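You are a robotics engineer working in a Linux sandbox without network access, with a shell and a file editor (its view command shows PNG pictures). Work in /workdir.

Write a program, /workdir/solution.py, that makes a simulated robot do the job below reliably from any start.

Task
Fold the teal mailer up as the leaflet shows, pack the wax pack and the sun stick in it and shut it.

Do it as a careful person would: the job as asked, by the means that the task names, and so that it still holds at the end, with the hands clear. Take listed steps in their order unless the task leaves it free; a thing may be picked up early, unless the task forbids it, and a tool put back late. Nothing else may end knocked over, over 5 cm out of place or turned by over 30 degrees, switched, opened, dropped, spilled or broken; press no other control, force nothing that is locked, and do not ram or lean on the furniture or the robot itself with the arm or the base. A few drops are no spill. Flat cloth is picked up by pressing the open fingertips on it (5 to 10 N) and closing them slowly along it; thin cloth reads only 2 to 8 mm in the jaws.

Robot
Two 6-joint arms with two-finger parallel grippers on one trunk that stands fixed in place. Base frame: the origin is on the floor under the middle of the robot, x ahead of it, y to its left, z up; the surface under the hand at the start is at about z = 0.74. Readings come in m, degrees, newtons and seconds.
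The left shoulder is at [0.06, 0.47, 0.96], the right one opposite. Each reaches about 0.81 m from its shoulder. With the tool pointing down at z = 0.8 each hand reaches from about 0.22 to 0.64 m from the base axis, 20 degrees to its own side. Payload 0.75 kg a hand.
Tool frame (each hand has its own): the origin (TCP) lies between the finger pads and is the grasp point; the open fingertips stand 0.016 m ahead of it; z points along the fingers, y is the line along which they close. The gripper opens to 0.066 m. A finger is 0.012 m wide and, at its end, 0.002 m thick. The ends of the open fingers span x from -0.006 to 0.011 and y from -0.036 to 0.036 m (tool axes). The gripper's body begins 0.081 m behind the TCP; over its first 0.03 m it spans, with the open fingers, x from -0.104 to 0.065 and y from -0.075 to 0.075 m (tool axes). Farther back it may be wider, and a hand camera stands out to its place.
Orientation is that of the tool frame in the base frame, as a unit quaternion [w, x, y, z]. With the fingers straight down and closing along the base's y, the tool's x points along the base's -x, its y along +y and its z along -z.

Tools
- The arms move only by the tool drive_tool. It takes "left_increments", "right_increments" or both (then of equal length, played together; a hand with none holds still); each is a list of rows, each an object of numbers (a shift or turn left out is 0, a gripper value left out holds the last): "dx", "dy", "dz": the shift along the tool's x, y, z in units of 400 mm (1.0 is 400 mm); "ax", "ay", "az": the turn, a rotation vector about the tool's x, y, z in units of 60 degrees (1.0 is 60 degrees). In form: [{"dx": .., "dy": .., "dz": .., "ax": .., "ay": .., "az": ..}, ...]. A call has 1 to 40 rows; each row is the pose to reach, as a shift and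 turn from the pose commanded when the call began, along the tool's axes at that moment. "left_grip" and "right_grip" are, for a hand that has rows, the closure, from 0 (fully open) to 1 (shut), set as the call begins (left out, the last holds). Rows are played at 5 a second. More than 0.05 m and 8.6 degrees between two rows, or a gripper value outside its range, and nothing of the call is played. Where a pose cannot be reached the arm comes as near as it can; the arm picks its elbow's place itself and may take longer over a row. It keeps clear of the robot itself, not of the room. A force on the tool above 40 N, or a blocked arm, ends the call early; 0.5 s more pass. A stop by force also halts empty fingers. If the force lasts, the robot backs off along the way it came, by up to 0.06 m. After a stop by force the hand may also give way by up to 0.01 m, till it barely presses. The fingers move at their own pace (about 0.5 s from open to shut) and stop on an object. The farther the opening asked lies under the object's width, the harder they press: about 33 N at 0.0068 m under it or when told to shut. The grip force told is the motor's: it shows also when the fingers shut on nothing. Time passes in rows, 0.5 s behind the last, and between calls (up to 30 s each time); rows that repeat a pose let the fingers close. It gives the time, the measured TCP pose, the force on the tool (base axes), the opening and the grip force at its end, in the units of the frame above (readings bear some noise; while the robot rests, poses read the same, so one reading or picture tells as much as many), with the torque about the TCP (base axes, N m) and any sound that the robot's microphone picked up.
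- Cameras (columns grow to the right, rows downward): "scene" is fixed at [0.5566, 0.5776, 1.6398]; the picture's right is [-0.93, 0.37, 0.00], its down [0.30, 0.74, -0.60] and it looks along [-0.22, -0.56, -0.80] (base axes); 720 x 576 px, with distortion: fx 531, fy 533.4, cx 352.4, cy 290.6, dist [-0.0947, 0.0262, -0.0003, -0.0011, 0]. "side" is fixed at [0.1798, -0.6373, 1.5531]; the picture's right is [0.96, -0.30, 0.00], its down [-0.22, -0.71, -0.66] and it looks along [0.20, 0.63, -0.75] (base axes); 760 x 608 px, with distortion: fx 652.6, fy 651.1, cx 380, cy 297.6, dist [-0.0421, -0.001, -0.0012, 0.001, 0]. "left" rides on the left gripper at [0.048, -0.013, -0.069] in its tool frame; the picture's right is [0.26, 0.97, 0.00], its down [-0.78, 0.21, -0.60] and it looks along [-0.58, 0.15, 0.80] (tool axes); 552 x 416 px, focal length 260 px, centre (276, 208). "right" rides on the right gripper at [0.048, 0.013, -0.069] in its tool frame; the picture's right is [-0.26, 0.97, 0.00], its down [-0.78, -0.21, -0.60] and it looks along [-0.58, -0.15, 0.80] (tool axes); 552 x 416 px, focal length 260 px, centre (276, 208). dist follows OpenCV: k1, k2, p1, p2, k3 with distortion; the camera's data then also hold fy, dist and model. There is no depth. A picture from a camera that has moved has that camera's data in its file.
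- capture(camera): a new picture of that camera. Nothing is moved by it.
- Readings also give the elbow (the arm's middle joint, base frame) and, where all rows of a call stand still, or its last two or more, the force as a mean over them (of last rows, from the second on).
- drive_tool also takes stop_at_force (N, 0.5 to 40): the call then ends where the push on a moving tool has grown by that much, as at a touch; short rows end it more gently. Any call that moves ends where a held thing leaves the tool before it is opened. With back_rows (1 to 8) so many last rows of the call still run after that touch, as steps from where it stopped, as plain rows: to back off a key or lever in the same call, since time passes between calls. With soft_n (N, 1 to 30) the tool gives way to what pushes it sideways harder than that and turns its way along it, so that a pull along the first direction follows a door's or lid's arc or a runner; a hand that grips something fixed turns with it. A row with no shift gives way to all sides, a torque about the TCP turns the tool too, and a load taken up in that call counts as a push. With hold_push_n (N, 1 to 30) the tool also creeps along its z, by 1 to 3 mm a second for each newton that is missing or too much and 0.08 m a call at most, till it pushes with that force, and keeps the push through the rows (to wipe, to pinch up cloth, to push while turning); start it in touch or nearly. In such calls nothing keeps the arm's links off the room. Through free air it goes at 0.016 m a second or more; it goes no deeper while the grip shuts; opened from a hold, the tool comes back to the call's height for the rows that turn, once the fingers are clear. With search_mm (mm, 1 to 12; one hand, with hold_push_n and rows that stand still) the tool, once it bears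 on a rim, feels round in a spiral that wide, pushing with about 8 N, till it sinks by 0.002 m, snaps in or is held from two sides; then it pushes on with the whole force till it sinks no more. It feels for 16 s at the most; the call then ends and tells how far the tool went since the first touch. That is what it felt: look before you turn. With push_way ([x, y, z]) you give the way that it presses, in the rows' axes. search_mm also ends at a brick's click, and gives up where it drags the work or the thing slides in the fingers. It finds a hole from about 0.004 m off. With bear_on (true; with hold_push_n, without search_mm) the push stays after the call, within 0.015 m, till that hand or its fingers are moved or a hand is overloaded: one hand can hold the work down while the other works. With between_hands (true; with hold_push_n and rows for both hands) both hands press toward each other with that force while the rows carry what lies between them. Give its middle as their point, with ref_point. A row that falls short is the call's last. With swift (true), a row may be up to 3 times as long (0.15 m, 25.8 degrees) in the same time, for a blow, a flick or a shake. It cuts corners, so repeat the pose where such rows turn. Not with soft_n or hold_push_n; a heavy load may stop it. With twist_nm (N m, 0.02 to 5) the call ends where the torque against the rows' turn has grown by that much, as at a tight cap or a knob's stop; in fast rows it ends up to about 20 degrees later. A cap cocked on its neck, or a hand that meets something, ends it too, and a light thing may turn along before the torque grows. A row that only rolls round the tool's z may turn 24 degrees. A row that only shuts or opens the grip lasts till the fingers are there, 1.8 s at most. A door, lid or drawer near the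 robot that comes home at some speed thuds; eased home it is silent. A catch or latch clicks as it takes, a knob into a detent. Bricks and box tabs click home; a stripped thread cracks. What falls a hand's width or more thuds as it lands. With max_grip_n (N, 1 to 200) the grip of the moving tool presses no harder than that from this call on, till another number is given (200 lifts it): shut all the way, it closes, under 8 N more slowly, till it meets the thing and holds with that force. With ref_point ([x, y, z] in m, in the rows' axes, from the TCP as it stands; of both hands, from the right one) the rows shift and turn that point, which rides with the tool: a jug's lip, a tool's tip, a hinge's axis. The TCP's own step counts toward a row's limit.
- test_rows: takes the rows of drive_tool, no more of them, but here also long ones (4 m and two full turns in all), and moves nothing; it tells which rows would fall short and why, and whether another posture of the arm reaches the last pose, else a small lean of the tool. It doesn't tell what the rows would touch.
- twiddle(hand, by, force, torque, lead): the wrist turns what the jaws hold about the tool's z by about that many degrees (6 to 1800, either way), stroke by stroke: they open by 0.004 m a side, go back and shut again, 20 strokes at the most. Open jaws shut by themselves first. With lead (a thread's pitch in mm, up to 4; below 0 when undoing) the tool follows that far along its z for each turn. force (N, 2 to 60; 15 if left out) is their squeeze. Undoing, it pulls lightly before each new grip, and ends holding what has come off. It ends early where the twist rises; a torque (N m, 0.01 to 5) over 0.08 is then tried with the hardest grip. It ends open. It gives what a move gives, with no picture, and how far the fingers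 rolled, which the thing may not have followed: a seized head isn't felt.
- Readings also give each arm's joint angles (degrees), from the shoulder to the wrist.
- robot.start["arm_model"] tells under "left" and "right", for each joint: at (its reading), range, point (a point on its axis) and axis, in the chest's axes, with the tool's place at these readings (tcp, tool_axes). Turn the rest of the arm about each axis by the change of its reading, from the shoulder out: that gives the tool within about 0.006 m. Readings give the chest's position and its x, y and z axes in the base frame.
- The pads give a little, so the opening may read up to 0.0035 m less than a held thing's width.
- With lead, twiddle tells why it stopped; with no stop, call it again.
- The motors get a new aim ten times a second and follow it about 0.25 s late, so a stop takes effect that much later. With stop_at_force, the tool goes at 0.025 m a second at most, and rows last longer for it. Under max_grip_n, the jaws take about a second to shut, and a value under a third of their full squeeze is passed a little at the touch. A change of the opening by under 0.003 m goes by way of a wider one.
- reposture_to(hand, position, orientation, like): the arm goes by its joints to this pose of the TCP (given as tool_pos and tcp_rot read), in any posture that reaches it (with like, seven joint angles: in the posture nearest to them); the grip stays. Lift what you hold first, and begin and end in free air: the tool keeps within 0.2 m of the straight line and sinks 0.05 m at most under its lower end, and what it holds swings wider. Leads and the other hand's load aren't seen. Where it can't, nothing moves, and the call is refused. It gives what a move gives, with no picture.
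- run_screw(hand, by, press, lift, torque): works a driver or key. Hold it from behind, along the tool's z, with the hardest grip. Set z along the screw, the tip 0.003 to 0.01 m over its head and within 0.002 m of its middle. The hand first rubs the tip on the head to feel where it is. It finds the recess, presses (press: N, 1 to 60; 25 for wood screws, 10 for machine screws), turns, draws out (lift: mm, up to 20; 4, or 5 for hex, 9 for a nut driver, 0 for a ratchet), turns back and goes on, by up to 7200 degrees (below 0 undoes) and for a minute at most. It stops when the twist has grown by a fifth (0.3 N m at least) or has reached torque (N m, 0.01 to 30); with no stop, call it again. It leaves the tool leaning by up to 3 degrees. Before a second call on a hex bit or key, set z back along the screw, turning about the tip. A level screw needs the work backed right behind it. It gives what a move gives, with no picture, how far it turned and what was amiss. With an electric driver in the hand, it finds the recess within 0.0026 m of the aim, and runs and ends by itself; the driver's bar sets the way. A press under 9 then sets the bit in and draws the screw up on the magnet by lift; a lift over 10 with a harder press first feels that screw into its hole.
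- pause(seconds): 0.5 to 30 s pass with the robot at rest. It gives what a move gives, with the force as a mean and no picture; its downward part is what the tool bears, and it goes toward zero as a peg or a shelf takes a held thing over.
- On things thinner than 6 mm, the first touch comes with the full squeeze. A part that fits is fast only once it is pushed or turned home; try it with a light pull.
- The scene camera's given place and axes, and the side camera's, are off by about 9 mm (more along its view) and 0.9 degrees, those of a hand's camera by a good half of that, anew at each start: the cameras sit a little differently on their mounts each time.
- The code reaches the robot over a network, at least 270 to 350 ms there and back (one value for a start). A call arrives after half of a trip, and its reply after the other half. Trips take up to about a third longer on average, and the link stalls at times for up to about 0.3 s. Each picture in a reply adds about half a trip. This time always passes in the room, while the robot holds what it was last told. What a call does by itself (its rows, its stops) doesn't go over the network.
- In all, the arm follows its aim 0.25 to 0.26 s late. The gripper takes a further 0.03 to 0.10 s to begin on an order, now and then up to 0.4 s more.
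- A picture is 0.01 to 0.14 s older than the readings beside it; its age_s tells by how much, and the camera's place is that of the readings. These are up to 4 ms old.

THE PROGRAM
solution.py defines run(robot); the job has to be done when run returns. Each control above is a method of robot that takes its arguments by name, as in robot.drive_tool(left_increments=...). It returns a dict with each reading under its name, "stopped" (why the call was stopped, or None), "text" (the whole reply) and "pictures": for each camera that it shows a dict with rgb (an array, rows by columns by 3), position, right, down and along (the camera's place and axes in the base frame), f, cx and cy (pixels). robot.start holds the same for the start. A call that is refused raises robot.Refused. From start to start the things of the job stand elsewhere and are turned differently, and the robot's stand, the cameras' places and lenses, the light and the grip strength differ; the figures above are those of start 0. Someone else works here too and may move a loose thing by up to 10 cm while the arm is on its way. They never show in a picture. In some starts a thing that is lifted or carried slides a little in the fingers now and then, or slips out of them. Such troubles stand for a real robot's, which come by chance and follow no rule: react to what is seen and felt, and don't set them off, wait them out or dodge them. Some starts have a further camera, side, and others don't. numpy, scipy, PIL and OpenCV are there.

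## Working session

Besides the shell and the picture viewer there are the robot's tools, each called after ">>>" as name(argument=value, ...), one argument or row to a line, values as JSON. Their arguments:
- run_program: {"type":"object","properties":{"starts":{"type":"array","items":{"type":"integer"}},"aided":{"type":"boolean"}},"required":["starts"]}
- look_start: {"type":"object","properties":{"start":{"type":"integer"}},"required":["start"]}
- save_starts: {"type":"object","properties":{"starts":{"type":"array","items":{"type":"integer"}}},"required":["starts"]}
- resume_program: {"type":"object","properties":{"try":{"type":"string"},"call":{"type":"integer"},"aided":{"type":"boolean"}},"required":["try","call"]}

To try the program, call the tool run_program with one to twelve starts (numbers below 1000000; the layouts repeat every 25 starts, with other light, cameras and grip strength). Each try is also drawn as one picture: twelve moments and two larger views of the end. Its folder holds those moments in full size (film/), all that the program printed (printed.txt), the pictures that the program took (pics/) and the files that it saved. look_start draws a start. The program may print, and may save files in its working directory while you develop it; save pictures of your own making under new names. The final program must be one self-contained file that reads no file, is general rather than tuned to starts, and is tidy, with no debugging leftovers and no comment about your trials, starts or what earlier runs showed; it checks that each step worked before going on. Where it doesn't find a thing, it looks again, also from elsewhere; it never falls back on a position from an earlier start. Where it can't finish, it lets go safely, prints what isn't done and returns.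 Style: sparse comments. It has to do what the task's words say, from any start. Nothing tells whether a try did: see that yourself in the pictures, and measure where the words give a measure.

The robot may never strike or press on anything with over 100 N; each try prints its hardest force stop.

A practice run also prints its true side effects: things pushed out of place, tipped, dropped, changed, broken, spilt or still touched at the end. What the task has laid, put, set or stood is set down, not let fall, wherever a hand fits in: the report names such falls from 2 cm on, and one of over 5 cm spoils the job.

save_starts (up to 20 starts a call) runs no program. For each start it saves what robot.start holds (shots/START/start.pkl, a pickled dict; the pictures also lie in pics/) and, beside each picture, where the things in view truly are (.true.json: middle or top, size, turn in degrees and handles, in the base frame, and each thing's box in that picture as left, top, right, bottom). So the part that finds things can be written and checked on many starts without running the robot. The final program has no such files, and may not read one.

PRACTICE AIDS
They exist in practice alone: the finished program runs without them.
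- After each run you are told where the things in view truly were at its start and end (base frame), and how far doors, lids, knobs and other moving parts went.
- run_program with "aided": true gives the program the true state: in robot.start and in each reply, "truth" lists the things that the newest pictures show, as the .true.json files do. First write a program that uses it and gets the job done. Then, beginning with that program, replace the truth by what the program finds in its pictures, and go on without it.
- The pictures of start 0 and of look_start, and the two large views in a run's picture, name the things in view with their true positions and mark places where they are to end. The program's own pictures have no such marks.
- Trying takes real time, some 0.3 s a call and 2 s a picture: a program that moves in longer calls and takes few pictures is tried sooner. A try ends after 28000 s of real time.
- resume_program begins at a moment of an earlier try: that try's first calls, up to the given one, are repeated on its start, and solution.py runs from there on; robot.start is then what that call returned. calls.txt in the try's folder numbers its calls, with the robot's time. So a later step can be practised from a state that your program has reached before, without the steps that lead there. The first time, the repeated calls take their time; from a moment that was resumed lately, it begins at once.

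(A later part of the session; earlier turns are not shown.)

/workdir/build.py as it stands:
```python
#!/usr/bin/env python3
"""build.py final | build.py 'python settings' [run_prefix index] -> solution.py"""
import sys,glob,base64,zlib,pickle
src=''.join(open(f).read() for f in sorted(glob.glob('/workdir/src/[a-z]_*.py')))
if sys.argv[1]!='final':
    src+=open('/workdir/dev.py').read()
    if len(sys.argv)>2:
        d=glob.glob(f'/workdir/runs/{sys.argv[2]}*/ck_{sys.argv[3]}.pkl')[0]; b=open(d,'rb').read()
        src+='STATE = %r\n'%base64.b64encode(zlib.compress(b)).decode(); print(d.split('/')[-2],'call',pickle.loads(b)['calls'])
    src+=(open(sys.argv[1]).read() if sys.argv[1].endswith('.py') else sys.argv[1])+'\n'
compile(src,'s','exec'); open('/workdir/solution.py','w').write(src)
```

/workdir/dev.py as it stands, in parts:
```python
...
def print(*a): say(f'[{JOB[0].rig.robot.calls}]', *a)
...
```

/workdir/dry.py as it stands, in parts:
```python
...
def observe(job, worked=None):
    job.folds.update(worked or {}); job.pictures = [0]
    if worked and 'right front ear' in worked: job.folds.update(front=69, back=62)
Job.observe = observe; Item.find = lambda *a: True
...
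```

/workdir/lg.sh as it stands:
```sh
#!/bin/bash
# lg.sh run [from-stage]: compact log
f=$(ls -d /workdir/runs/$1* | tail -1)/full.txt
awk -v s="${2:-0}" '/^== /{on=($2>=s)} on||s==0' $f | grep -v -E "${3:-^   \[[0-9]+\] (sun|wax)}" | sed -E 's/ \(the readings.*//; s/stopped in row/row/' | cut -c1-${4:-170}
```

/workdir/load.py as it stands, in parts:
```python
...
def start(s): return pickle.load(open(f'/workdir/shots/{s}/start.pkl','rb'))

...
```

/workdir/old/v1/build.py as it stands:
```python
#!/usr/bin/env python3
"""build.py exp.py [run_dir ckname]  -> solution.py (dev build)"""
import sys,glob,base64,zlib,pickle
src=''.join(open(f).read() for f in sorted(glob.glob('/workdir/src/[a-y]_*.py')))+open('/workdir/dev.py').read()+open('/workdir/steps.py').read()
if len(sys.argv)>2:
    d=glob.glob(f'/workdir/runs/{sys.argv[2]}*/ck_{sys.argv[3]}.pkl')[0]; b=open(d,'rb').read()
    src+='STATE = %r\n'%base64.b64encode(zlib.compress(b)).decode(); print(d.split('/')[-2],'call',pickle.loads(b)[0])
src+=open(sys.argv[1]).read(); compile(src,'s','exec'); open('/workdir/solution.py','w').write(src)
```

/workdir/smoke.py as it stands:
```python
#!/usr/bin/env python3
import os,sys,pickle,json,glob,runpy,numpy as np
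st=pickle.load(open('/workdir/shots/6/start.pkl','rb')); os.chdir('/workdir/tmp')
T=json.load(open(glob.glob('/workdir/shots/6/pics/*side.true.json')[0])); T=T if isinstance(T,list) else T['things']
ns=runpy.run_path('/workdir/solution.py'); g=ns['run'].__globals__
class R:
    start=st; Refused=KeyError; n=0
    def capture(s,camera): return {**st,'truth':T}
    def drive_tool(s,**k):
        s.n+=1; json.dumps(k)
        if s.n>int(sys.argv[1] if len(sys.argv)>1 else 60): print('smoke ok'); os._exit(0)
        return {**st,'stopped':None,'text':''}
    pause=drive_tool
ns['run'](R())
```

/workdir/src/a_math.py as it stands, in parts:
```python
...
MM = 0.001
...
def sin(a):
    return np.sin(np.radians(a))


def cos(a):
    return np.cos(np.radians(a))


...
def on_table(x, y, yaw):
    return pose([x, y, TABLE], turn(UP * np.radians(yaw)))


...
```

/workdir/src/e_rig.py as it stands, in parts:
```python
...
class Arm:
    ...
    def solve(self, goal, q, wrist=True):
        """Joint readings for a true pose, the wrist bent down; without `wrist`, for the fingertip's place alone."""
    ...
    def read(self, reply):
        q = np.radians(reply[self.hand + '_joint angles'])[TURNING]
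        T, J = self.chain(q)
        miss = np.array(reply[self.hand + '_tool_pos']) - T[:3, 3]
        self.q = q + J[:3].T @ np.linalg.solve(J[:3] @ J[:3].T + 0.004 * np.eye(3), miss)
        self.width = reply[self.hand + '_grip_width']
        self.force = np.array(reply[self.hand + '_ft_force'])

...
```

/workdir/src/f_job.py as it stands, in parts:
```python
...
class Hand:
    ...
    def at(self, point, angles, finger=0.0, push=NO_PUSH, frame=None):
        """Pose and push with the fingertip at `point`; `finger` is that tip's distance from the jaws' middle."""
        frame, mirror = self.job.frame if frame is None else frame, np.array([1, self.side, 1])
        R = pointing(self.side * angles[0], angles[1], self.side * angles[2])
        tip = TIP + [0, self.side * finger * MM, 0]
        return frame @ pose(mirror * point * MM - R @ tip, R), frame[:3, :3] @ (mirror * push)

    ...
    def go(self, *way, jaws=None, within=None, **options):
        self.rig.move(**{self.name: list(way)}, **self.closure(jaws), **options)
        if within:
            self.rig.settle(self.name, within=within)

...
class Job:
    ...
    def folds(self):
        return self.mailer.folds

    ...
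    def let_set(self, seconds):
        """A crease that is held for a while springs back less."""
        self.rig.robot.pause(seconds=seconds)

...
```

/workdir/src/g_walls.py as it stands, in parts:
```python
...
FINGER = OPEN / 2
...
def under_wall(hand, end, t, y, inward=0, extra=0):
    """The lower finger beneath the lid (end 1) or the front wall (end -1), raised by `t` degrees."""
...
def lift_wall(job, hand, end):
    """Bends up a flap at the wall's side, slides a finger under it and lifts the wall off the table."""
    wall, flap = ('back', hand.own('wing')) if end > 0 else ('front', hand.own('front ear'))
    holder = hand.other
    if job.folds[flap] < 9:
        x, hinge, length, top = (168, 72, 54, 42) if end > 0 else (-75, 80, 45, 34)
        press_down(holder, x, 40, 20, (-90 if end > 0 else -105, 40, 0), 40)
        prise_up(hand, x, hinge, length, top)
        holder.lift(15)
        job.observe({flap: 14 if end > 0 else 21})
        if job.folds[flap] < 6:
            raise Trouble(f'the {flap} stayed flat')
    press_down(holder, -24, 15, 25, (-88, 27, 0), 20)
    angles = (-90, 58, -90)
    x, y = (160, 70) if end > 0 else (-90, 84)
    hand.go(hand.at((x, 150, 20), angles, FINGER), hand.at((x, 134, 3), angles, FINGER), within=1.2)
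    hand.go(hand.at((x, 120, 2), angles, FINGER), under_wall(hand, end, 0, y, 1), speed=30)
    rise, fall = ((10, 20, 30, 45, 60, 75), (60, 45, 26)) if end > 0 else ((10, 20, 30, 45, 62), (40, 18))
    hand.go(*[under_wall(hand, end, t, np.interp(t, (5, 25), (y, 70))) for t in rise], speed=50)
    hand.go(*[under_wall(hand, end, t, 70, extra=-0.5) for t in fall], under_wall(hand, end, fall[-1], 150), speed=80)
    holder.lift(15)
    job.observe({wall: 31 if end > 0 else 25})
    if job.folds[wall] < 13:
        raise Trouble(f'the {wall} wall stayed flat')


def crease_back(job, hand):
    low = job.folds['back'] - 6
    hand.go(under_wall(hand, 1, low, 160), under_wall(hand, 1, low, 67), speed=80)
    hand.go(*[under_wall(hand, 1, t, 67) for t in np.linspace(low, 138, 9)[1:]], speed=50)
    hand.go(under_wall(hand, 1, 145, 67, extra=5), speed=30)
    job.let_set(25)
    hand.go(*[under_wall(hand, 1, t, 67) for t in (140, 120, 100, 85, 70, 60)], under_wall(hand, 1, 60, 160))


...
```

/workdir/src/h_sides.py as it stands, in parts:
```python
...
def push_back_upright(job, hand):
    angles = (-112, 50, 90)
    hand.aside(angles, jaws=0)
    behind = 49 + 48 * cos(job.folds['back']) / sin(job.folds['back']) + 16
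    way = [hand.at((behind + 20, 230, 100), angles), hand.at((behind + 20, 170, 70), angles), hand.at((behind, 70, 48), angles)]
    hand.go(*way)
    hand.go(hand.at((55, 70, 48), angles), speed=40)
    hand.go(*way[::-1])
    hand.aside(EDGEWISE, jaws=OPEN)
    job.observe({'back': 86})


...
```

```bash
cd /workdir && sed -i 's/press_down(holder, -24, 15, 25, (-88, 27, 0), 20)/press_down(holder, -24 if end > 0 else -30, 15, 25, (-88, 27, 0), 20)/' src/g_walls.py && python3 - <<'E'
p='/workdir/src/h_sides.py'; s=open(p).read()
s=s.replace("behind = 49 + 48 * cos(job.folds['back']) / sin(job.folds['back']) + 16","behind = 65 + 48 / np.tan(np.radians(max(job.folds['back'], 45)))")
open(p,'w').write(s)
p='/workdir/src/g_walls.py'; s=open(p).read()
s=s.replace("hand.go(under_wall(hand, 1, 145, 67, extra=5), speed=30)\n    job.let_set(25)","hand.go(under_wall(hand, 1, 147, 67, extra=6), speed=30)\n    job.let_set(30)")
open(p,'w').write(s)
E
./build.py 'WATCH=["latch_side","roll_side","pack","shut_lid","fold_wing","fold_tuck"]; ck_before("roll_side","shut_lid","lift_side"); CAMS=["scene","side"]; _attempt.__defaults__=(2,)' && python3 -u smoke.py 2>&1 | tail -3
```

```text
[57] making room for the sun stick: the sun stick is no longer there
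[69] Not done: making room for the sun stick; making room for the wax pack; raising the back wall; raising the front wall; folding the left ears; folding the right ears; folding the right side; folding the left side; packing the sun stick; packing the wax pack; folding the wings and the tuck; shutting the lid
calls 69 clock 0.0 F=1 B=-1 Lid=1 Tk=-1 lo=1 lt=-1 li=0 lfe=1 lbe=1 lw=1 ro=0 rt=-2 ri=1 rfe=-0 rbe=-1 rw=0
```

>>> run_program(
  starts=[3,6,9],
  aided=true,
)

```text
start 3: the program ran to its end; ended at 1395 s after 666 calls; force stops 0; side effects: none; picture: runs/055_start3/film.png
truly, at the start (base frame, m): teal mailer middle [0.505, -0.101, 0.741], turned 95.0 degrees; wax pack middle [0.518, 0.278, 0.75], turned 167.0 degrees; teal mailer inside top [0.501, -0.102, 0.743], turned 95.0 degrees; sun stick middle [0.471, -0.398, 0.749], turned 143.0 degrees; teal mailer left back ear middle [0.436, -0.209, 0.741], turned to 0.0 degrees (shut 90.0, open 0.0); teal mailer left lid wing middle [0.356, -0.21, 0.741], turned to 0.0 degrees (shut 90.0, open 0.0); teal mailer left wall top middle [0.519, -0.25, 0.741], turned to -0.0 degrees (shut 90.0, open 0.0); teal mailer left inner wall middle [0.522, -0.284, 0.741], turned to -0.0 degrees (shut 90.0, open 0.0); teal mailer left outer wall middle [0.516, -0.216, 0.741], turned to -0.0 degrees (shut 90.0, open 0.0); teal mailer back wall middle [0.425, -0.109, 0.741], turned to -0.0 degrees (shut 90.0, open 0.0); teal mailer lid middle [0.346, -0.116, 0.741], turned to -0.0 degrees (shut 90.0, open 0.0); teal mailer left front ear middle [0.593, -0.195, 0.741], turned to -0.0 degrees (shut 90.0, open 0.0); teal mailer tuck flap middle [0.272, -0.123, 0.741], turned to -0.0 degrees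 (shut 90.0, open 0.0); teal mailer right lid wing middle [0.338, -0.021, 0.741], turned to 0.0 degrees (shut 90.0, open 0.0); teal mailer front wall middle [0.585, -0.094, 0.741], turned to 0.0 degrees (shut 90.0, open 0.0); teal mailer right back ear middle [0.417, -0.008, 0.741], turned to 0.0 degrees (shut 90.0, open 0.0)
truly, at the end (base frame, m): teal mailer middle [0.41, -0.201, 0.741], turned -92.0 degrees; wax pack middle [0.434, 0.433, 0.75], turned 50.0 degrees; teal mailer inside top [0.414, -0.201, 0.743], turned -92.0 degrees; sun stick middle [0.406, -0.019, 0.749], turned 176.0 degrees; teal mailer lid middle [0.462, -0.203, 0.852], turned to -0.7 degrees (shut 90.0, open 0.0); teal mailer right wall top middle [0.406, -0.281, 0.805], turned to 82.2 degrees (shut 90.0, open 0.0); teal mailer tuck flap middle [0.465, -0.203, 0.927], turned to 0.2 degrees (shut 90.0, open 0.0); teal mailer right lid wing middle [0.458, -0.298, 0.851], turned to 1.0 degrees (shut 90.0, open 0.0); teal mailer front wall middle [0.361, -0.199, 0.773], turned to 89.7 degrees (shut 90.0, open 0.0); teal mailer right inner wall middle [0.407, -0.277, 0.775], turned to 97.1 degrees (shut 90.0, open 0.0); teal mailer right outer wall middle [0.406, -0.284, 0.773], turned to 89.6 degrees (shut 90.0, open 0.0); teal mailer right back ear middle [0.435, -0.282, 0.772], turned to 89.4 degrees (shut 90.0, open 0.0); teal mailer back wall middle [0.46, -0.203, 0.773], turned to 88.4 degrees (shut 90.0, open 0.0); teal mailer left wall top middle [0.413, -0.121, 0.805], turned to 87.7 degrees (shut 90.0, open 0.0); teal mailer left lid wing middle [0.462, -0.109, 0.852], turned to 11.9 degrees (shut 90.0, open 0.0); teal mailer left inner wall middle [0.413, -0.125, 0.774], turned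 to 91.6 degrees (shut 90.0, open 0.0)
truly, parts that move: teal mailer left back ear turns from 90 (shut) to 0 (open) degrees: 0 at the start, -28.7 to 164.7 on the way, 89.4 at the end; teal mailer left lid wing turns from 90 (shut) to 0 (open) degrees: 0 at the start, 0 to 27.9 on the way, 11.9 at the end; teal mailer left wall top turns from 90 (shut) to 0 (open) degrees: -0 at the start, -0 to 88.2 on the way, 87.7 at the end; teal mailer left inner wall turns from 90 (shut) to 0 (open) degrees: -0 at the start, -0.1 to 111.3 on the way, 91.6 at the end; teal mailer left outer wall turns from 90 (shut) to 0 (open) degrees: -0 at the start, -1.9 to 90.7 on the way, 89.5 at the end; teal mailer back wall turns from 90 (shut) to 0 (open) degrees: -0 at the start, -0.1 to 92.9 on the way, 88.4 at the end; teal mailer lid turns from 90 (shut) to 0 (open) degrees: -0 at the start, -1 to 14.6 on the way, -0.7 at the end; teal mailer left front ear turns from 90 (shut) to 0 (open) degrees: -0 at the start, -17.2 to 167.7 on the way, 89.4 at the end
[359] folding the right side: the side flap stayed down
[666] Not done: packing the sun stick; packing the wax pack; folding the wings and the tuck; shutting the lid
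calls 666 clock 1392.8 F=90 B=88 Lid=-0 Tk=0 lo=91 lt=88 li=92 lfe=90 lbe=104 lw=12 ro=88 rt=81 ri=99 rfe=82 rbe=90 rw=2

start 6: the program ran to its end; ended at 253 s after 135 calls; force stops 0; side effects: none; picture: runs/055_start6/film.png
truly, at the start (base frame, m): teal mailer middle [0.37, 0.003, 0.741], turned -113.0 degrees; wax pack middle [0.418, 0.376, 0.75], turned -17.0 degrees; teal mailer inside top [0.373, 0.001, 0.743], turned -113.0 degrees; sun stick middle [0.482, -0.311, 0.749], turned -20.0 degrees; teal mailer right outer wall middle [0.325, -0.103, 0.741], turned to -0.0 degrees (shut 90.0, open 0.0); teal mailer right wall top middle [0.312, -0.135, 0.741], turned to -0.0 degrees (shut 90.0, open 0.0); teal mailer right back ear middle [0.403, -0.121, 0.741], turned to 0.0 degrees (shut 90.0, open 0.0); teal mailer right inner wall middle [0.298, -0.167, 0.741], turned to -0.0 degrees (shut 90.0, open 0.0); teal mailer right front ear middle [0.258, -0.06, 0.741], turned to -0.0 degrees (shut 90.0, open 0.0); teal mailer back wall middle [0.444, -0.029, 0.741], turned to -0.0 degrees (shut 90.0, open 0.0); teal mailer right lid wing middle [0.479, -0.147, 0.741], turned to 0.0 degrees (shut 90.0, open 0.0); teal mailer front wall middle [0.296, 0.034, 0.741], turned to 0.0 degrees (shut 90.0, open 0.0); teal mailer left front ear middle [0.336, 0.127, 0.741], turned to -0.0 degrees (shut 90.0, open 0.0); teal mailer lid middle [0.517, -0.059, 0.741], turned to -0.0 degrees (shut 90.0, open 0.0); teal mailer left outer wall middle [0.414, 0.109, 0.741], turned to -0.0 degrees (shut 90.0, open 0.0); teal mailer left wall top middle [0.428, 0.141, 0.741], turned to -0.0 degrees (shut 90.0, open 0.0)
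truly, at the end (base frame, m): teal mailer middle [0.371, 0.01, 0.742], turned -95.0 degrees; wax pack middle [0.441, 0.433, 0.75], turned -129.0 degrees; teal mailer inside top [0.375, 0.009, 0.743], turned -95.0 degrees; sun stick middle [0.443, -0.434, 0.749], turned -50.0 degrees; teal mailer right inner wall middle [0.356, -0.173, 0.742], turned to -0.0 degrees (shut 90.0, open 0.0); teal mailer left lid wing middle [0.537, 0.092, 0.742], turned to 0.1 degrees (shut 90.0, open 0.0); teal mailer right wall top middle [0.359, -0.14, 0.742], turned to -0.0 degrees (shut 90.0, open 0.0); teal mailer left back ear middle [0.458, 0.104, 0.742], turned to 0.0 degrees (shut 90.0, open 0.0); teal mailer right outer wall middle [0.362, -0.105, 0.742], turned to 0.0 degrees (shut 90.0, open 0.0); teal mailer lid middle [0.53, -0.003, 0.741], turned to 0.0 degrees (shut 90.0, open 0.0); teal mailer tuck flap middle [0.605, -0.009, 0.742], turned to 0.4 degrees (shut 90.0, open 0.0); teal mailer back wall middle [0.451, 0.003, 0.742], turned to -0.0 degrees (shut 90.0, open 0.0); teal mailer right back ear middle [0.442, -0.098, 0.742], turned to 0.3 degrees (shut 90.0, open 0.0); teal mailer right front ear middle [0.284, -0.085, 0.742], turned to 0.2 degrees (shut 90.0, open 0.0); teal mailer left outer wall middle [0.38, 0.124, 0.742], turned to 0.0 degrees (shut 90.0, open 0.0); teal mailer left wall top middle [0.383, 0.159, 0.742], turned to -0.1 degrees (shut 90.0, open 0.0)
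truly, parts that move: teal mailer right outer wall turns from 90 (shut) to 0 (open) degrees: -0 at the start, -0 to 0.1 on the way, 0 at the end; teal mailer right wall top turns from 90 (shut) to 0 (open) degrees: -0 at the start, -0 to -0 on the way, -0 at the end; teal mailer right back ear turns from 90 (shut) to 0 (open) degrees: 0 at the start, 0 to 0.3 on the way, 0.3 at the end; teal mailer right inner wall turns from 90 (shut) to 0 (open) degrees: -0 at the start, -0 to -0 on the way, -0 at the end; teal mailer right front ear turns from 90 (shut) to 0 (open) degrees: -0 at the start, -0 to 0.2 on the way, 0.2 at the end; teal mailer back wall turns from 90 (shut) to 0 (open) degrees: -0 at the start, -0.1 to 0.1 on the way, -0 at the end; teal mailer right lid wing turns from 90 (shut) to 0 (open) degrees: 0 at the start, 0 to 0.2 on the way, 0.2 at the end; teal mailer front wall turns from 90 (shut) to 0 (open) degrees: 0 at the start, 0 to 0.2 on the way, 0.2 at the end
[115] raising the back wall: the left hand cannot reach [0.6 0.1 0.8]
[118] withdrawing: the left hand cannot reach [0.4 0.3 0.9]
[128] raising the back wall: the left hand cannot reach [0.4 0.3 0.9]
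[130] withdrawing: the left hand cannot reach [0.6 0.1 1. ]
[135] Not done: raising the back wall; raising the front wall; folding the left ears; folding the right ears; folding the right side; folding the left side; packing the sun stick; packing the wax pack; folding the wings and the tuck; shutting the lid
calls 135 clock 250.5 F=-0 B=-0 Lid=1 Tk=-1 lo=0 lt=-1 li=-1 lfe=-0 lbe=0 lw=1 ro=1 rt=-3 ri=1 rfe=-0 rbe=0 rw=1

start 9: the program ran to its end; ended at 1245 s after 604 calls; force stops 0; side effects: none; picture: runs/055_start9/film.png
truly, at the start (base frame, m): teal mailer middle [0.384, 0.02, 0.741], turned -50.0 degrees; wax pack middle [0.471, 0.31, 0.75], turned 126.0 degrees; teal mailer inside top [0.388, 0.023, 0.743], turned -50.0 degrees; sun stick middle [0.416, -0.298, 0.749], turned 167.0 degrees; teal mailer left lid wing middle [0.444, 0.196, 0.741], turned to 0.0 degrees (shut 90.0, open 0.0); teal mailer left back ear middle [0.379, 0.148, 0.741], turned to 0.0 degrees (shut 90.0, open 0.0); teal mailer lid middle [0.506, 0.124, 0.741], turned to -0.0 degrees (shut 90.0, open 0.0); teal mailer right front ear middle [0.39, -0.108, 0.741], turned to -0.0 degrees (shut 90.0, open 0.0); teal mailer tuck flap middle [0.563, 0.172, 0.741], turned to -0.0 degrees (shut 90.0, open 0.0); teal mailer front wall middle [0.324, -0.032, 0.741], turned to 0.0 degrees (shut 90.0, open 0.0); teal mailer back wall middle [0.446, 0.072, 0.741], turned to -0.0 degrees (shut 90.0, open 0.0); teal mailer left outer wall middle [0.31, 0.108, 0.741], turned to -0.0 degrees (shut 90.0, open 0.0); teal mailer left wall top middle [0.287, 0.134, 0.741], turned to -0.0 degrees (shut 90.0, open 0.0); teal mailer left inner wall middle [0.265, 0.16,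 0.741], turned to -0.0 degrees (shut 90.0, open 0.0); teal mailer right outer wall middle [0.459, -0.067, 0.741], turned to -0.0 degrees (shut 90.0, open 0.0); teal mailer right wall top middle [0.482, -0.094, 0.741], turned to -0.0 degrees (shut 90.0, open 0.0)
truly, at the end (base frame, m): teal mailer middle [0.404, -0.179, 0.741], turned -79.0 degrees; wax pack middle [0.441, 0.436, 0.75], turned 51.0 degrees; teal mailer inside top [0.408, -0.178, 0.743], turned -79.0 degrees; sun stick middle [0.414, -0.043, 0.749], turned -176.0 degrees; teal mailer right wall top middle [0.419, -0.258, 0.805], turned to 82.3 degrees (shut 90.0, open 0.0); teal mailer right lid wing middle [0.492, -0.249, 0.851], turned to 53.8 degrees (shut 90.0, open 0.0); teal mailer right inner wall middle [0.418, -0.254, 0.775], turned to 97.0 degrees (shut 90.0, open 0.0); teal mailer right outer wall middle [0.42, -0.261, 0.773], turned to 89.6 degrees (shut 90.0, open 0.0); teal mailer right back ear middle [0.458, -0.25, 0.777], turned to 89.8 degrees (shut 90.0, open 0.0); teal mailer front wall middle [0.355, -0.189, 0.773], turned to 89.2 degrees (shut 90.0, open 0.0); teal mailer lid middle [0.492, -0.162, 0.844], turned to -0.7 degrees (shut 90.0, open 0.0); teal mailer back wall middle [0.463, -0.168, 0.771], turned to 68.5 degrees (shut 90.0, open 0.0); teal mailer tuck flap middle [0.52, -0.156, 0.914], turned to 0.1 degrees (shut 90.0, open 0.0); teal mailer left wall top middle [0.388, -0.1, 0.805], turned to 79.4 degrees (shut 90.0, open 0.0); teal mailer left inner wall middle [0.389, -0.104, 0.775], turned to 99.8 degrees (shut 90.0, open 0.0); teal mailer left outer wall middle [0.388, -0.097, 0.773], turned to 89.6 degrees (shut 90.0, open 0.0)
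truly, parts that move: teal mailer left lid wing turns from 90 (shut) to 0 (open) degrees: 0 at the start, 0 to 23.8 on the way, 8.5 at the end; teal mailer left back ear turns from 90 (shut) to 0 (open) degrees: 0 at the start, -30.3 to 172 on the way, 89.5 at the end; teal mailer lid turns from 90 (shut) to 0 (open) degrees: -0 at the start, -1.6 to 11.4 on the way, -0.7 at the end; teal mailer right front ear turns from 90 (shut) to 0 (open) degrees: -0 at the start, -13.4 to 166.9 on the way, 89.4 at the end; teal mailer tuck flap turns from 90 (shut) to 0 (open) degrees: -0 at the start, -0 to 0.2 on the way, 0.1 at the end; teal mailer front wall turns from 90 (shut) to 0 (open) degrees: 0 at the start, 0 to 143 on the way, 89.2 at the end; teal mailer back wall turns from 90 (shut) to 0 (open) degrees: -0 at the start, -0.1 to 92.9 on the way, 68.5 at the end; teal mailer left outer wall turns from 90 (shut) to 0 (open) degrees: -0 at the start, -1.3 to 90.9 on the way, 89.6 at the end
[145] raising the back wall: the right wing stayed flat
[604] Not done: packing the sun stick; packing the wax pack; folding the wings and the tuck; shutting the lid
calls 604 clock 1242.3 F=89 B=67 Lid=1 Tk=1 lo=91 lt=81 li=100 lfe=89 lbe=97 lw=9 ro=91 rt=83 ri=97 rfe=83 rbe=89 rw=54
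```

```bash
cd /workdir && ./lg.sh 055_start3 3 'XXX' 190 | grep -v -E "latch_side|roll_side:" | cut -c1-190; 
```

```text
== 3 raising the back wall (call 89, 180 s)
[102] stroke:1105  | 457 32 -139  || err -1.0 -1.1 0.1 
[113] stroke:1105  | 412 70 -65  || err -0.4 0.7 -0.1 
[124] stroke:1105  | 362 23 -7  || err 0.2 1.5 0.4 
[131] get_ready:1211  | 362 23 -7  || err -0.2 1.5 0.5 
[146] lift_wall:1156 lw=9 | 363 23 -6  || err -0.0 1.5 -0.2 lbe+90
[161] lift_wall:1168 B=31 | 363 24 -6  || err 0.2 1.1 -0.3 
[176] raise_wall:1223 B=83 lbe=-14 rbe=-14 | 362 24 -6  || err 0.8 1.4 -0.1 
== 4 raising the front wall (call 176, 397 s)
[189] stroke:1105  | 410 4 -3  || err 0.1 1.7 0.3 
[196] get_ready:1211  | 410 4 -3  || err -0.3 1.9 0.3 
[209] lift_wall:1156 lfe=12 | 410 5 -3  || err 0.2 1.2 0.2 
[223] lift_wall:1168 F=22 | 410 5 -3  || err 0.8 0.8 0.0 
[244] raise_wall:1223 F=86 lfe=-2 rfe=-6 | 412 5 -3  || err -0.1 1.7 0.3 
== 5 folding the left ears (call 244, 550 s)
[251] fold_ears:1257  | 412 5 -3  || err -0.3 1.2 0.4 
[262] fold_ears:1264 B=68 lfe=1 lbe=98 | 412 5 -3  || err 0.3 1.7 0.3 F-6
[276] fold_ears:1269 F=72 lfe=100 | 412 5 -3  || err 0.1 1.9 0.4 lfe-15
== 6 folding the right ears (call 276, 632 s)
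[284] fold_ears:1257  | 412 5 -3  || err 0.0 1.9 0.3 
[298] fold_ears:1264 lfe=96 rbe=103 | 412 6 -3  || err 0.1 1.3 0.5 lfe+5
[310] fold_ears:1269 F=75 rfe=95 | 412 5 -3  || err -0.2 1.6 0.3 lt-5 rfe-6
== 7 folding the right side (call 310, 724 s)
[319] fold_side:1378  | 412 5 -3  || err -0.1 1.8 0.4 lt-5
[331] clamp_front:1296 F=90 | 397 6 -3  || err -0.3 1.2 -0.2 
[342] push_back_upright:1315 B=78 rt=-3 | 401 10 0  || err 0.9 0.9 -0.1 rfe-6
   ck lift_sider 342
[359] fold_side:1384 ri=19 | 403 12 0  || err -1.4 1.7 -0.1 F+48 ri-7 rfe-6 lt-7 rt+6
[359] folding the right side: the side flap stayed down
[371] attempt:983 F=136 | 401 8 -2  || err -0.4 1.7 0.2 lt-6 rfe-6
   [371] sun stick 0.92 440 -440 128 || err 1.3 1.5 -1.5 z=0.749 tilt=0 box: 56 -448 132
   [371] wax pack 0.52 436 433 -128 || err 1.3 -1.5 1.5 z=0.75 tilt=0 box: 20 424 52
[378] fold_side:1378 F=86 | 401 8 -2  || err -0.5 2.0 0.2 lt-6 rfe-6
[388] clamp_front:1296 rt=1 | 398 9 -1  || err 0.2 1.5 -0.5 rfe-7 lt-6
[399] push_back_upright:1315 B=89 | 398 10 -1  || err 0.6 1.3 -0.4 rfe-7 lt-5
   ck lift_sider 399
[417] fold_side:1384 ro=35 | 398 11 -1  || err -1.3 1.1 -0.4 F+49 ri-7 rt+6 rfe-21 lt-8
   ck roll_sider 418
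[452] fold_side:1392 F=90 | 399 9 -2  || err 0.1 2.0 0.2 lt-6 rt+6 rfe-12 rbe+12
== 8 folding the left side (call 452, 993 s)
[461] fold_side:1378 rfe=80 | 399 9 -2  || err -0.2 2.3 0.1 li+5 rbe+12
[473] clamp_front:1296 lt=-4 rfe=90 | 400 8 -2  || err 0.7 2.6 0.3 rbe+12 li+5 rfe-9
   ck lift_sidel 473
[490] fold_side:1384 B=81 lo=44 lt=4 li=8 lbe=105 lw=13 | 403 7 -3  || err 0.7 1.5 -0.0 rfe-8 rt-6 rbe+12
   ck roll_sidel 491
[525] fold_side:1392 F=94 | 404 9 -2  || err 0.5 1.3 -0.5 rt-6 li-125 lbe+15 rfe-5 rbe+12
[533] fold_side:1378 F=89 rfe=81 | 404 9 -2  || err 0.3 1.3 -0.5 lt-6 rt-6 li-123 rbe+13 lbe+14
[544] clamp_front:1296 lbe=104 rfe=89 | 405 9 -2  || err 0.6 1.4 -0.2 rt-5 rbe+13 li-123 lt-6 rfe-8
[555] push_back_upright:1315 B=88 lw=16 | 405 9 -2  || err 0.2 1.7 -0.4 rfe-8 rbe+13 li-124 lt-7
   ck roll_sidel 556
[596] fold_side:1392 F=93 | 405 10 -3  || err 0.6 0.8 0.2 rfe-6 lbe+14 rbe+13
== 9 packing the sun stick (call 596, 1265 s)
   [596] sun stick 0.92 441 -439 129 || err 1.0 0.4 -0.8 z=0.749 tilt=0 box: 59 -448 133
   [602] sun stick 0.85 441 -439 128 || err 1.0 0.4 -1.5 z=0.749 tilt=0 box: 59 -448 133
   [604] sun stick 0.77 440 -439 130 || err 2.1 0.9 0.0 z=0.749 tilt=0 box: 59 -448 133
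     [608] pack:1510 r tip [ -1.2 172.   20.1] miss [-1.2  2.  -1.9] f [-5.  7.  2.] w 33.1 F=90 | 405 10 -3/0
     [615] pack:1511 r tip [ 7.2 24.2 23.9] miss [ 1.2 -2.8  1.9] f [  9. -15.  -5.] w 33.1  | 405 10 -3/0
     [618] pack:1512 r tip [ 5.9 26.7 11.1] miss [-0.1 -0.3  0.6] f [ 0. -1.  9.] w 33.1  | 405 10 -3/0
     [622] pack:1514 r tip [ -8.4 151.3 116.7] miss [ 1.6  1.3 -3.3] f [ 6. -9. -2.] w 38.1  | 405 10 -3/0
[629] pack:1516 rfe=82 | 405 10 -3  || err 0.8 0.7 0.3 li+6 rbe+13 lbe+14
   [629] sun stick 0.69 406 -30 -153 || err 2.3 11.0 28.0 z=0.752 tilt=0 box: 4 -29 -178
   [629] sun stick 0.69 406 -30 -153 || err 2.3 11.0 28.0 z=0.752 tilt=0 box: 4 -29 -178
   [634] sun stick 0.82 407 -18 178 || err 1.0 -1.0 -1.0 z=0.752 tilt=0 box: 4 -29 -178
   [636] sun stick 0.81 407 -18 -180 || err 1.0 -1.0 1.5 z=0.752 tilt=0 box: 4 -29 -178
   [638] sun stick 0.36 406 -19 178 || err 1.0 -1.0 -2.2 z=0.752 tilt=0 box: 3 -31 -177
     [645] pack:1510 r tip [  1.2 172.7  18.9] miss [ 1.2  2.7 -3.1] f [ 5. -7. -5.] w 33.8  | 390 -125 3/0
     [652] pack:1511 r tip [ 7.5 24.  25. ] miss [ 1.5 -3.   3. ] f [-1.  1. -5.] w 33.2 lt=88 lw=12 li=92 | 406 -143 0/69
     [655] pack:1512 r tip [ 6.7 24.   9.1] miss [ 0.7 -3.  -1.4] f [ 1. -2.  1.] w 33.2  | 406 -143 0/69
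     [659] pack:1514 r tip [ -7.5 152.  116.5] miss [ 2.5  2.  -3.5] f [ 6. -8. -2.] w 38.1  | 410 -201 -2/0
[666] pack:1516 lbe=104 | 410 -201 -2  || err -0.1 1.6 -0.6 rbe+13 li+11
   [666] sun stick 0.86 407 -21 176 || err -0.7 2.5 0.0 z=0.749 tilt=0 box: -12 180 179
[666] Not done: packing the sun stick; packing the wax pack; folding the wings and the tuck; shutting the lid
calls 666 clock 1392.8 F=90 B=88 Lid=-0 Tk=0 lo=91 lt=88 li=92 lfe=90 lbe=104 lw=12 ro=88 rt=81 ri=99 rfe=82 rbe=90 rw=2
```

```bash
cd /workdir && ./lg.sh 055_start6 3 | head -20; ./lg.sh 055_start9 3 | grep -v -E "^     \[" | head -50
```

```text
== 3 raising the back wall (call 76, 149 s)
[89] stroke:1105  | 379 15 -11  || err -2.7 0.2 -0.3 
[100] stroke:1105  | 371 9 -5  || err -2.8 0.8 0.1 
[107] get_ready:1211  | 371 9 -5  || err -3.2 0.9 0.1 
[115] raising the back wall: the left hand cannot reach [0.6 0.1 0.8]
[118] withdrawing: the left hand cannot reach [0.4 0.3 0.9]
[126] attempt:983  | 371 10 -5  || err -2.3 0.2 0.2 
[128] raising the back wall: the left hand cannot reach [0.4 0.3 0.9]
[130] withdrawing: the left hand cannot reach [0.6 0.1 1. ]
[135] attempt:983  | 371 10 -5  || err -2.7 0.0 0.2 
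[135] Not done: raising the back wall; raising the front wall; folding the left ears; folding the right ears; folding the right side; folding the left side; packing the s
calls 135 clock 250.5 F=-0 B=-0 Lid=1 Tk=-1 lo=0 lt=-1 li=-1 lfe=-0 lbe=0 lw=1 ro=1 rt=-3 ri=1 rfe=-0 rbe=0 rw=1
== 3 raising the back wall (call 77, 155 s)
[90] stroke:1105  | 414 -38 31  || err -3.1 2.2 -0.1 
[101] stroke:1105  | 402 -38 23  || err -3.5 2.0 -0.4 
[112] stroke:1105  | 383 -23 13  || err -5.0 0.6 0.2 
[123] stroke:1105  | 374 -9 5  || err -4.9 0.6 0.0 
[130] get_ready:1211  | 374 -9 5  || err -4.9 0.2 0.0 
[145] lift_wall:1156  | 374 -9 5  || err -4.4 0.1 0.0 
[145] raising the back wall: the right wing stayed flat
[157] attempt:983  | 374 -9 5  || err -4.3 -0.1 0.0 
[164] get_ready:1211  | 374 -9 5  || err -4.6 -0.1 0.1 
[179] lift_wall:1156 rw=26 | 374 -10 5  || err -4.1 0.6 -0.1 
[194] lift_wall:1168 B=31 | 374 -10 5  || err -3.9 0.5 -0.0 
[209] raise_wall:1223 B=79 lbe=-15 rbe=-15 rw=19 | 373 -9 5  || err -3.6 0.5 -0.4 
== 4 raising the front wall (call 209, 434 s)
[222] stroke:1105 Tk=4 | 391 -5 10  || err -4.1 1.0 -0.3 
[233] stroke:1105  | 395 -5 10  || err -3.4 0.8 0.4 
[244] stroke:1105 Tk=1 | 415 -5 3  || err -4.2 0.8 0.1 
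[251] get_ready:1211  | 415 -5 3  || err -4.8 0.3 0.0 
[263] lift_wall:1156 lfe=8 | 415 -5 3  || err -4.5 0.1 0.1 
[275] lift_wall:1168 F=18 lfe=12 | 415 -6 3  || err -4.4 0.4 -0.0 
[296] raise_wall:1223 F=102 lfe=-2 | 423 -13 4  || err -3.8 0.3 0.2 lfe+8
== 5 folding the left ears (call 296, 619 s)
[303] fold_ears:1257 F=87 | 423 -13 4  || err -4.7 -0.0 0.2 
[314] fold_ears:1264 B=67 lbe=103 ri=5 | 423 -13 4  || err -3.6 -0.3 0.2 F-5 rbe+13
[326] fold_ears:1269 F=75 lfe=93 ri=0 | 423 -13 4  || err -4.3 0.2 0.2 lfe-8
== 6 folding the right ears (call 326, 701 s)
[334] fold_ears:1257  | 423 -13 4  || err -4.3 0.4 0.2 
[349] fold_ears:1264 li=4 rbe=103 | 423 -13 4  || err -4.4 0.2 0.3 
[362] fold_ears:1269 F=72 li=1 rfe=100 | 423 -13 4  || err -4.6 0.1 0.2 rfe-13
== 7 folding the right side (call 362, 796 s)
[371] fold_side:1378  | 423 -13 4  || err -5.0 -0.2 0.2 rfe-13
[383] clamp_front:1296 F=89 B=72 | 406 -16 4  || err -4.6 -0.1 -0.3 rfe-13
[394] push_back_upright:1315 B=89 li=4 rw=24 | 406 -16 4  || err -4.2 -0.2 -0.4 rfe-13
   ck lift_sider 394
[413] fold_side:1384 B=72 ro=43 rt=5 ri=6 rw=54 | 407 -15 4  || err -3.9 0.6 0.1 rfe-13
   ck roll_sider 414
   [437] HEARD latch_side:1362 click
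[454] fold_side:1392 li=1 | 408 -14 4  || err -4.1 -0.1 -0.1 rt-9 rbe+16
== 8 folding the left side (call 454, 970 s)
[463] fold_side:1378  | 408 -14 4  || err -4.3 0.1 -0.1 rt-10 rfe-7 rbe+15
[474] clamp_front:1296  | 408 -15 4  || err -4.3 1.2 -0.1 rfe-7 rt-11 rbe+14
[485] push_back_upright:1315 lw=9 | 413 -18 2  || err -4.2 0.2 -0.5 rfe-7 rt-13 rbe+13 lfe-88
   ck lift_sidel 485
[498] fold_side:1384 lo=43 lt=7 li=5 rfe=83 | 413 -18 2  || err -4.7 -0.1 0.1 rt-16 rbe+12 lfe-46
   ck roll_sidel 499
   [516] HEARD latch_side:1362 click
[533] fold_side:1392 rfe=89 | 412 -16 3  || err -4.1 -0.2 0.1 lt+5 rt-17 lfe-10 lbe+10 rbe+11 rfe-7
== 9 packing the sun stick (call 533, 1129 s)
[568] pack:1516 lfe=80 | 412 -16 3  || err -4.5 0.1 0.2 lt+6 rt-17 rfe-6 lbe+8 rbe+11
[604] pack:1516 lbe=97 rfe=83 | 404 -179 11  || err -4.7 -0.6 0.0 rt-18 rbe+11 lt+7 lfe-10
```

```bash
cd /workdir && cat load.py | head -30; cat > tmp/t1.py <<'E'
exec(open('/workdir/load.py').read()); exec(open('/workdir/src/z_run.py').read())
class R: start = start(6); Refused = Exception
job = Job(R())
print(np.degrees(job.left.arm.range).round())
for hand in (job.left, job.right):
  for fx in (350,360,375):
    job.mailer.frame = on_table(fx*MM, 0, -5*hand.side)
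    for tilt in (15,25,35,45):
      out=[]
      for roll in (-90, 90):
        try: q=np.degrees(hand.arm.solve(hand.at((168,135,3),(-90,tilt,roll),FINGER)[0], hand.arm.q)).round()
        except Trouble: q='X'
        out.append(q)
      print(hand.name,fx,tilt,*out)
E
python3 tmp/t1.py
```

```text
import glob,pickle,json,time
exec(''.join(open(f).read() for f in sorted(glob.glob('/workdir/src/[a-y]_*.py'))))
np.set_printoptions(precision=1,suppress=True,linewidth=180)
def start(s): return pickle.load(open(f'/workdir/shots/{s}/start.pkl','rb'))

def truth(i):
    T={}
    for f in glob.glob(f'/workdir/shots/{i}/pics/*.true.json'):
        d=json.load(open(f)); d=d if isinstance(d,list) else d['things']
        for t in d: T[t['name']]=t
    return T
[[-175.  175.]
 [-104.   70.]
 [   2.  178.]
 [-175.  175.]
 [-105.  126.]
 [-175.  175.]]
left 350 15 [34. 61. 47. 14. 65. 24.] [  29.   54.   65.   17.   56. -165.]
left 350 25 [31. 57. 57. 27. 58. 13.] X
left 350 35 [28. 55. 63. 41. 54.  0.] [ 23.  55.  72.  45.  51. 169.]
left 350 45 [ 25.  55.  68.  55.  54. -13.] [ 20.  58.  74.  59.  53. 156.]
left 360 15 [34. 64. 42. 14. 68. 24.] [  28.   56.   61.   16.   58. -165.]
left 360 25 [31. 59. 52. 26. 60. 14.] X
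left 360 35 [27. 57. 59. 40. 56.  2.] [ 22.  57.  69.  44.  52. 170.]
left 360 45 [ 24.  57.  64.  54.  56. -12.] [ 19.  59.  70.  58.  54. 157.]
left 375 15 [33. 69. 31. 14. 74. 25.] [  28.   59.   55.   16.   61. -164.]
left 375 25 [30. 63. 45. 25. 64. 15.] X
left 375 35 [27. 60. 53. 38. 59.  4.] [ 22.  59.  63.  42.  55. 172.]
left 375 45 [23. 60. 58. 52. 58. -9.] [ 19.  62.  64.  56.  56. 160.]
right 350 15 [35. 61. 47. 14. 65. 24.] [  29.   54.   65.   17.   56. -165.]
right 350 25 [31. 57. 57. 27. 58. 13.] X
right 350 35 [28. 55. 63. 41. 54.  0.] [ 23.  55.  72.  45.  51. 169.]
right 350 45 [ 25.  55.  68.  55.  54. -13.] [ 20.  58.  73.  59.  53. 156.]
right 360 15 [34. 64. 42. 14. 68. 24.] [  29.   56.   61.   16.   58. -165.]
right 360 25 [31. 59. 52. 26. 60. 14.] X
right 360 35 [27. 57. 59. 40. 56.  2.] [ 22.  57.  69.  44.  52. 170.]
right 360 45 [ 24.  57.  64.  54.  56. -11.] [ 20.  59.  70.  58.  54. 158.]
right 375 15 [33. 69. 31. 14. 74. 25.] [  28.   59.   55.   16.   61. -164.]
right 375 25 [30. 63. 45. 25. 64. 15.] X
right 375 35 [27. 60. 53. 38. 59.  4.] [ 22.  59.  63.  42.  55. 172.]
right 375 45 [23. 60. 58. 52. 58. -9.] [ 19.  62.  64.  56.  56. 160.]
```

```bash
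cd /workdir && ls runs/055_start9/pics | wc -l; grep -n "" runs/055_start9/calls.txt | sed -n '395,414p' | cut -c1-140; ls runs/055_start9/pics | sort -n | awk -F_ '{print $1"_"$2}' | tr '\n' ' ' | cut -c1-1500
```

```text
476
395:395 874.8 s drive_tool
396:396 876.0 s drive_tool
397:397 877.0 s drive_tool
398:398 878.2 s drive_tool
399:399 879.3 s drive_tool
400:400 882.0 s drive_tool
401:401 885.6 s drive_tool
402:402 887.7 s drive_tool
403:403 890.2 s drive_tool
404:404 891.3 s drive_tool
405:405 892.4 s drive_tool
406:406 893.6 s drive_tool
407:407 895.3 s drive_tool
408:408 900.8 s drive_tool
409:409 903.5 s drive_tool
410:410 903.9 s capture
411:411 904.5 s capture
412:412 905.1 s capture
413:413 905.6 s capture
414:414 915.7 s drive_tool
000_left.json 000_left.png 000_right.json 000_right.png 000_scene.json 000_scene.png 000_side.json 000_side.png 002_scene.json 002_scene.png 003_side.json 003_side.png 005_left.json 005_left.png 008_left.json 008_left.png 010_left.json 010_left.png 013_left.json 013_left.png 015_left.json 015_left.png 018_left.json 018_left.png 020_left.json 020_left.png 025_right.json 025_right.png 027_right.json 027_right.png 030_right.json 030_right.png 032_right.json 032_right.png 035_right.json 035_right.png 037_right.json 037_right.png 040_right.json 040_right.png 042_scene.json 042_scene.png 043_scene.json 043_scene.png 044_side.json 044_side.png 045_left.json 045_left.png 046_right.json 046_right.png 051_right.json 051_right.png 054_right.json 054_right.png 067_scene.json 067_scene.png 068_side.json 068_side.png 069_left.json 069_left.png 070_right.json 070_right.png 076_left.json 076_left.png 078_left.json 078_left.png 091_scene.json 091_scene.png 092_side.json 092_side.png 093_left.json 093_left.png 094_right.json 094_right.png 107_scene.json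 107_scene.png 108_side.json 108_side.png 109_left.json 109_left.png 110_right.json 110_right.png 119_scene.json 119_scene.png 120_side.json 120_side.png 121_left.json 121_left.png 122_right.json 122_right.png 131_scene.json 131_scene.png 132_side.json 132_side.png 133_left.json 133_left.png 134_right.json 134_right.png 143_scene.json 143_scene.png 144_side.json 144_side.png 145_left.json 145_left.png 146_right.json 146_right.png 150_scene.json 
```

```bash
cd /workdir && sed -e "s/if worked and 'right front ear' in worked: job.folds.update(front=69, back=62)/if worked and 'right front ear' in worked: job.folds.update({'front':72, 'back':68, 'right wing':25, 'left wing':25})/" dry.py > tmp/dry2.py && python3 tmp/dry2.py 6 -c | grep -E "lift_side|roll_side|latch_side|clamp|push_back|fold_side|pack|pick" | cut -c1-120; grep -n "def lift_side" -A14 <(cat src/[a-z]_*.py) | cut -c1-130
```

```text
clamp_front:1291 finger-front 2  [6]
clamp_front:1292 finger-front 2  [6]
push_back_upright:1311 finger-right wing 0  [6]
push_back_upright:1311 finger-back 5  [6]
push_back_upright:1311 rail-right wing 4  [6]
push_back_upright:1312 finger-right back ear 1  [6]
push_back_upright:1312 finger-back 1  [6]
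push_back_upright:1312 finger-right wing 1  [6]
push_back_upright:1312 finger-lid 3  [6]
push_back_upright:1312 rail-right wing 1  [6]
push_back_upright:1313 finger-right wing 2  [6]
push_back_upright:1313 rail-right wing 4  [6]
roll_side:1345 finger-right inner 0  [6]
latch_side:1359 finger-right outer 3  [6]
latch_side:1359 rail-right inner 5  [6]
latch_side:1359 cam-right wing 3  [6]
latch_side:1359 finger-right front ear 4  [6]
latch_side:1360 finger-right back ear 2  [6]
latch_side:1360 finger-right front ear 1  [6]
latch_side:1360 rail-right inner 2  [6]
latch_side:1360 cam-right wing 1  [6]
latch_side:1362 finger-right front ear 2  [6]
latch_side:1362 finger-right back ear 2  [6]
latch_side:1362 hands 17 finger/rail [6]
latch_side:1362 rail-right inner 2  [6]
latch_side:1362 cam-right wing 2  [6]
latch_side:1365 finger-right outer 2  [6]
latch_side:1365 rail-right inner 2  [6]
latch_side:1365 cam-right wing 1  [6]
unclamp_front:1300 finger-front 1  [6]
clamp_front:1290 finger-right top 5  [6]
clamp_front:1290 finger-right inner 5  [6]
clamp_front:1291 finger-right top 2  [6]
clamp_front:1291 finger-right inner 5  [6]
clamp_front:1292 finger-right top 5  [6]
clamp_front:1292 finger-right inner 5  [6]
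roll_side:1345 finger-left inner 0  [6]
latch_side:1359 finger-left outer 3  [6]
latch_side:1359 rail-left inner 5  [6]
latch_side:1359 cam-left wing 3  [6]
latch_side:1359 finger-left front ear 4  [6]
latch_side:1360 finger-left back ear 1  [6]
latch_side:1360 finger-left front ear 1  [6]
latch_side:1360 rail-left inner 2  [6]
latch_side:1360 cam-left wing 1  [6]
latch_side:1362 finger-left front ear 2  [6]
latch_side:1362 finger-left back ear 2  [6]
latch_side:1362 rail-left inner 2  [6]
latch_side:1362 cam-left wing 1  [6]
latch_side:1365 finger-left outer 1  [6]
latch_side:1365 rail-left inner 2  [6]
latch_side:1365 cam-left wing 1  [6]
unclamp_front:1300 finger-right inner 5  [6]
unclamp_front:1300 finger-right top 5  [6]
unclamp_front:1301 finger-right top 5  [6]
unclamp_front:1301 finger-right inner 5  [6]
pack:1512 finger-right inner 6  [6]
pack:1512 finger-left inner 4  [6]
pack:1512 finger-left top 3  [6]
1318:def lift_side(job, hand):
1319-    """Bends up the inner wall, slides a finger under it and lifts the whole side flap."""
1320-    x, angles = -28, (-88, 52, -90)
1321-
1322-    def spot(y, z, push=(0, 0)):
1323-        return hand.at((x, y, z), angles, FINGER, (0, *push))
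1324-    prise_up(hand, x, 150, 63.7, 36)
1325-    hand.go(spot(230, 16), spot(226, 4), spin=45, within=1.2)
1326-    hand.go(spot(219, 2.5), spot(198, 2.5), speed=50)
1327-    stages = (3, 10, 12), (20, 12, 12), (40, 14, 14), (60, 16, 16), (85, 18, 18)
1328-    hand.go(*[spot(*point, normal) for point, normal in (on_inner_wall(*folds, 44) for folds in stages)], speed=50)
1329-    hand.go(spot(115, 105), spot(165, 95), spot(215, 90))
1330-
1331-
1332-def roll_side(job, hand):
```

```bash
cd /workdir && cat vis.py; python3 vis.py 055_start3 359 2>&1 | tail -5
```

```text
exec(open('/workdir/load.py').read())
import re,sys
exec(re.search(r"NAMES = \{'front wall.*?SHORT = .*?\n",open('/workdir/dev.py').read(),re.S).group(0))
def true_mailer(T):
    m = T.get('teal mailer')
    return (on_table(m['centre'][0], m['centre'][1], m['yaw'] + 90) if m else None), {NAMES[n[12:]][1]: t['now'] for n, t in T.items() if 'now' in t}
def records(run,kind='observe'):
    d=sorted(glob.glob(f'/workdir/runs/{run}*'))[-1]; L=pickle.load(open(d+'/obs.pkl','rb'))
    fs=sorted(glob.glob(d+'/pics/*.png'),key=lambda f:int(f.split('/')[-1].split('_')[0])); meta=[json.load(open(f[:-4]+'.json')) for f in fs]
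    off=len(fs)-max(r['shot'] for r in L)
    for r in L:
        if r['kind']!=kind: continue
        def pics(r=r):
            P=[]
            for q in r['pictures']:
                c=[i for i,(f,m) in enumerate(zip(fs,meta)) if f.endswith(q['camera']+'.png') and np.abs(np.array(m['position'])-q['told'][:3,3]).max()<2e-4 and i<r['shot']+first]
                p=Picture.__new__(Picture); p.__dict__.update(q); p.rgb=cv2.GaussianBlur(cv2.imread(fs[c[-1]])[...,::-1].astype(np.float32),(0,0),0.7); P.append(p)
            return P
        first=sum(f.split('/')[-1].startswith('000_') for f in fs)
        r['pics']=pics; yield r
def draw(p,frame,folds,W=400):
    im=np.uint8(255*(np.clip(p.rgb[...,::-1],0,255)/255)**0.75).copy(); ok,P,uv,n=seen_rim(p,p.pose,panel_poses(frame,folds))
    if p.camera in HANDS: M=np.array([[W/552,0,0],[0,W/552,0]])
    else:
        c=p.project(frame[:3,3]+[0.02,0,0.04]); k=W/(0.5*p.focal[0]/np.linalg.norm(p.pose[:3,3]-frame[:3,3])); M=np.array([[k,0,W/2-k*c[0]],[0,k,W*3/8-k*c[1]]])
    im=cv2.warpAffine(im,M,(W,W*3//4),flags=cv2.INTER_CUBIC)
    for u in uv@M[:,:2].T+M[:,2]: cv2.circle(im,tuple(np.int32(np.round(u))),1,(0,0,255),-1)
    return im
if __name__=='__main__':
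    for run in sys.argv[1].split(','):
        t0=time.time(); n=0; E=[]; off=None; SL=[]
        for r in records(run):
            if len(sys.argv)>2 and str(r['call']) not in sys.argv[2].split(','): continue
            F,K=true_mailer(r['truth']); m=Mailer(r['before'][0]); m.folds=dict(r['before'][1]); P=r['pics']()
            m.fit(P,r['worked'] or {}); n+=1; SL.append(m.quality)
            if len(sys.argv)>2: E.append(np.hstack([draw(p,m.frame,m.folds) for p in P]))
            if F is None: continue
            if off is None: off=(m.frame[:3,3]-F[:3,3])*(len(sys.argv)<3)
            e=inv(shifted(F,off))@m.frame; bad=' '.join(f'{SHORT[k]}{m.folds[k]:.0f}({v:.0f})±{m.doubts[k]:.0f}' for k,v in K.items() if abs(m.folds[k]-v)>6)
            if bad or np.hypot(*e[:2,3])>2.2*MM or abs(yaw_of(e))>1.2 or E: print(r['call'],f'{m.quality:.2f}',r['tag'].split(':')[0],f'{e[0,3]*1e3:.1f} {e[1,3]*1e3:.1f} {yaw_of(e):.1f}',bad)
        print(run,n,'fits',round((time.time()-t0)/n,1),'s each; quality',np.sort(np.round(SL,2)).tolist())
        if E: cv2.imwrite('/workdir/tmp/m.png',np.vstack(E))
359 0.79 fold_side -1.4 1.7 -0.1 F138(90)±5 ri12(19)±8 lt-6(1)±4 rt5(-2)±8
055_start3 1 fits 1.6 s each; quality [0.79]
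```

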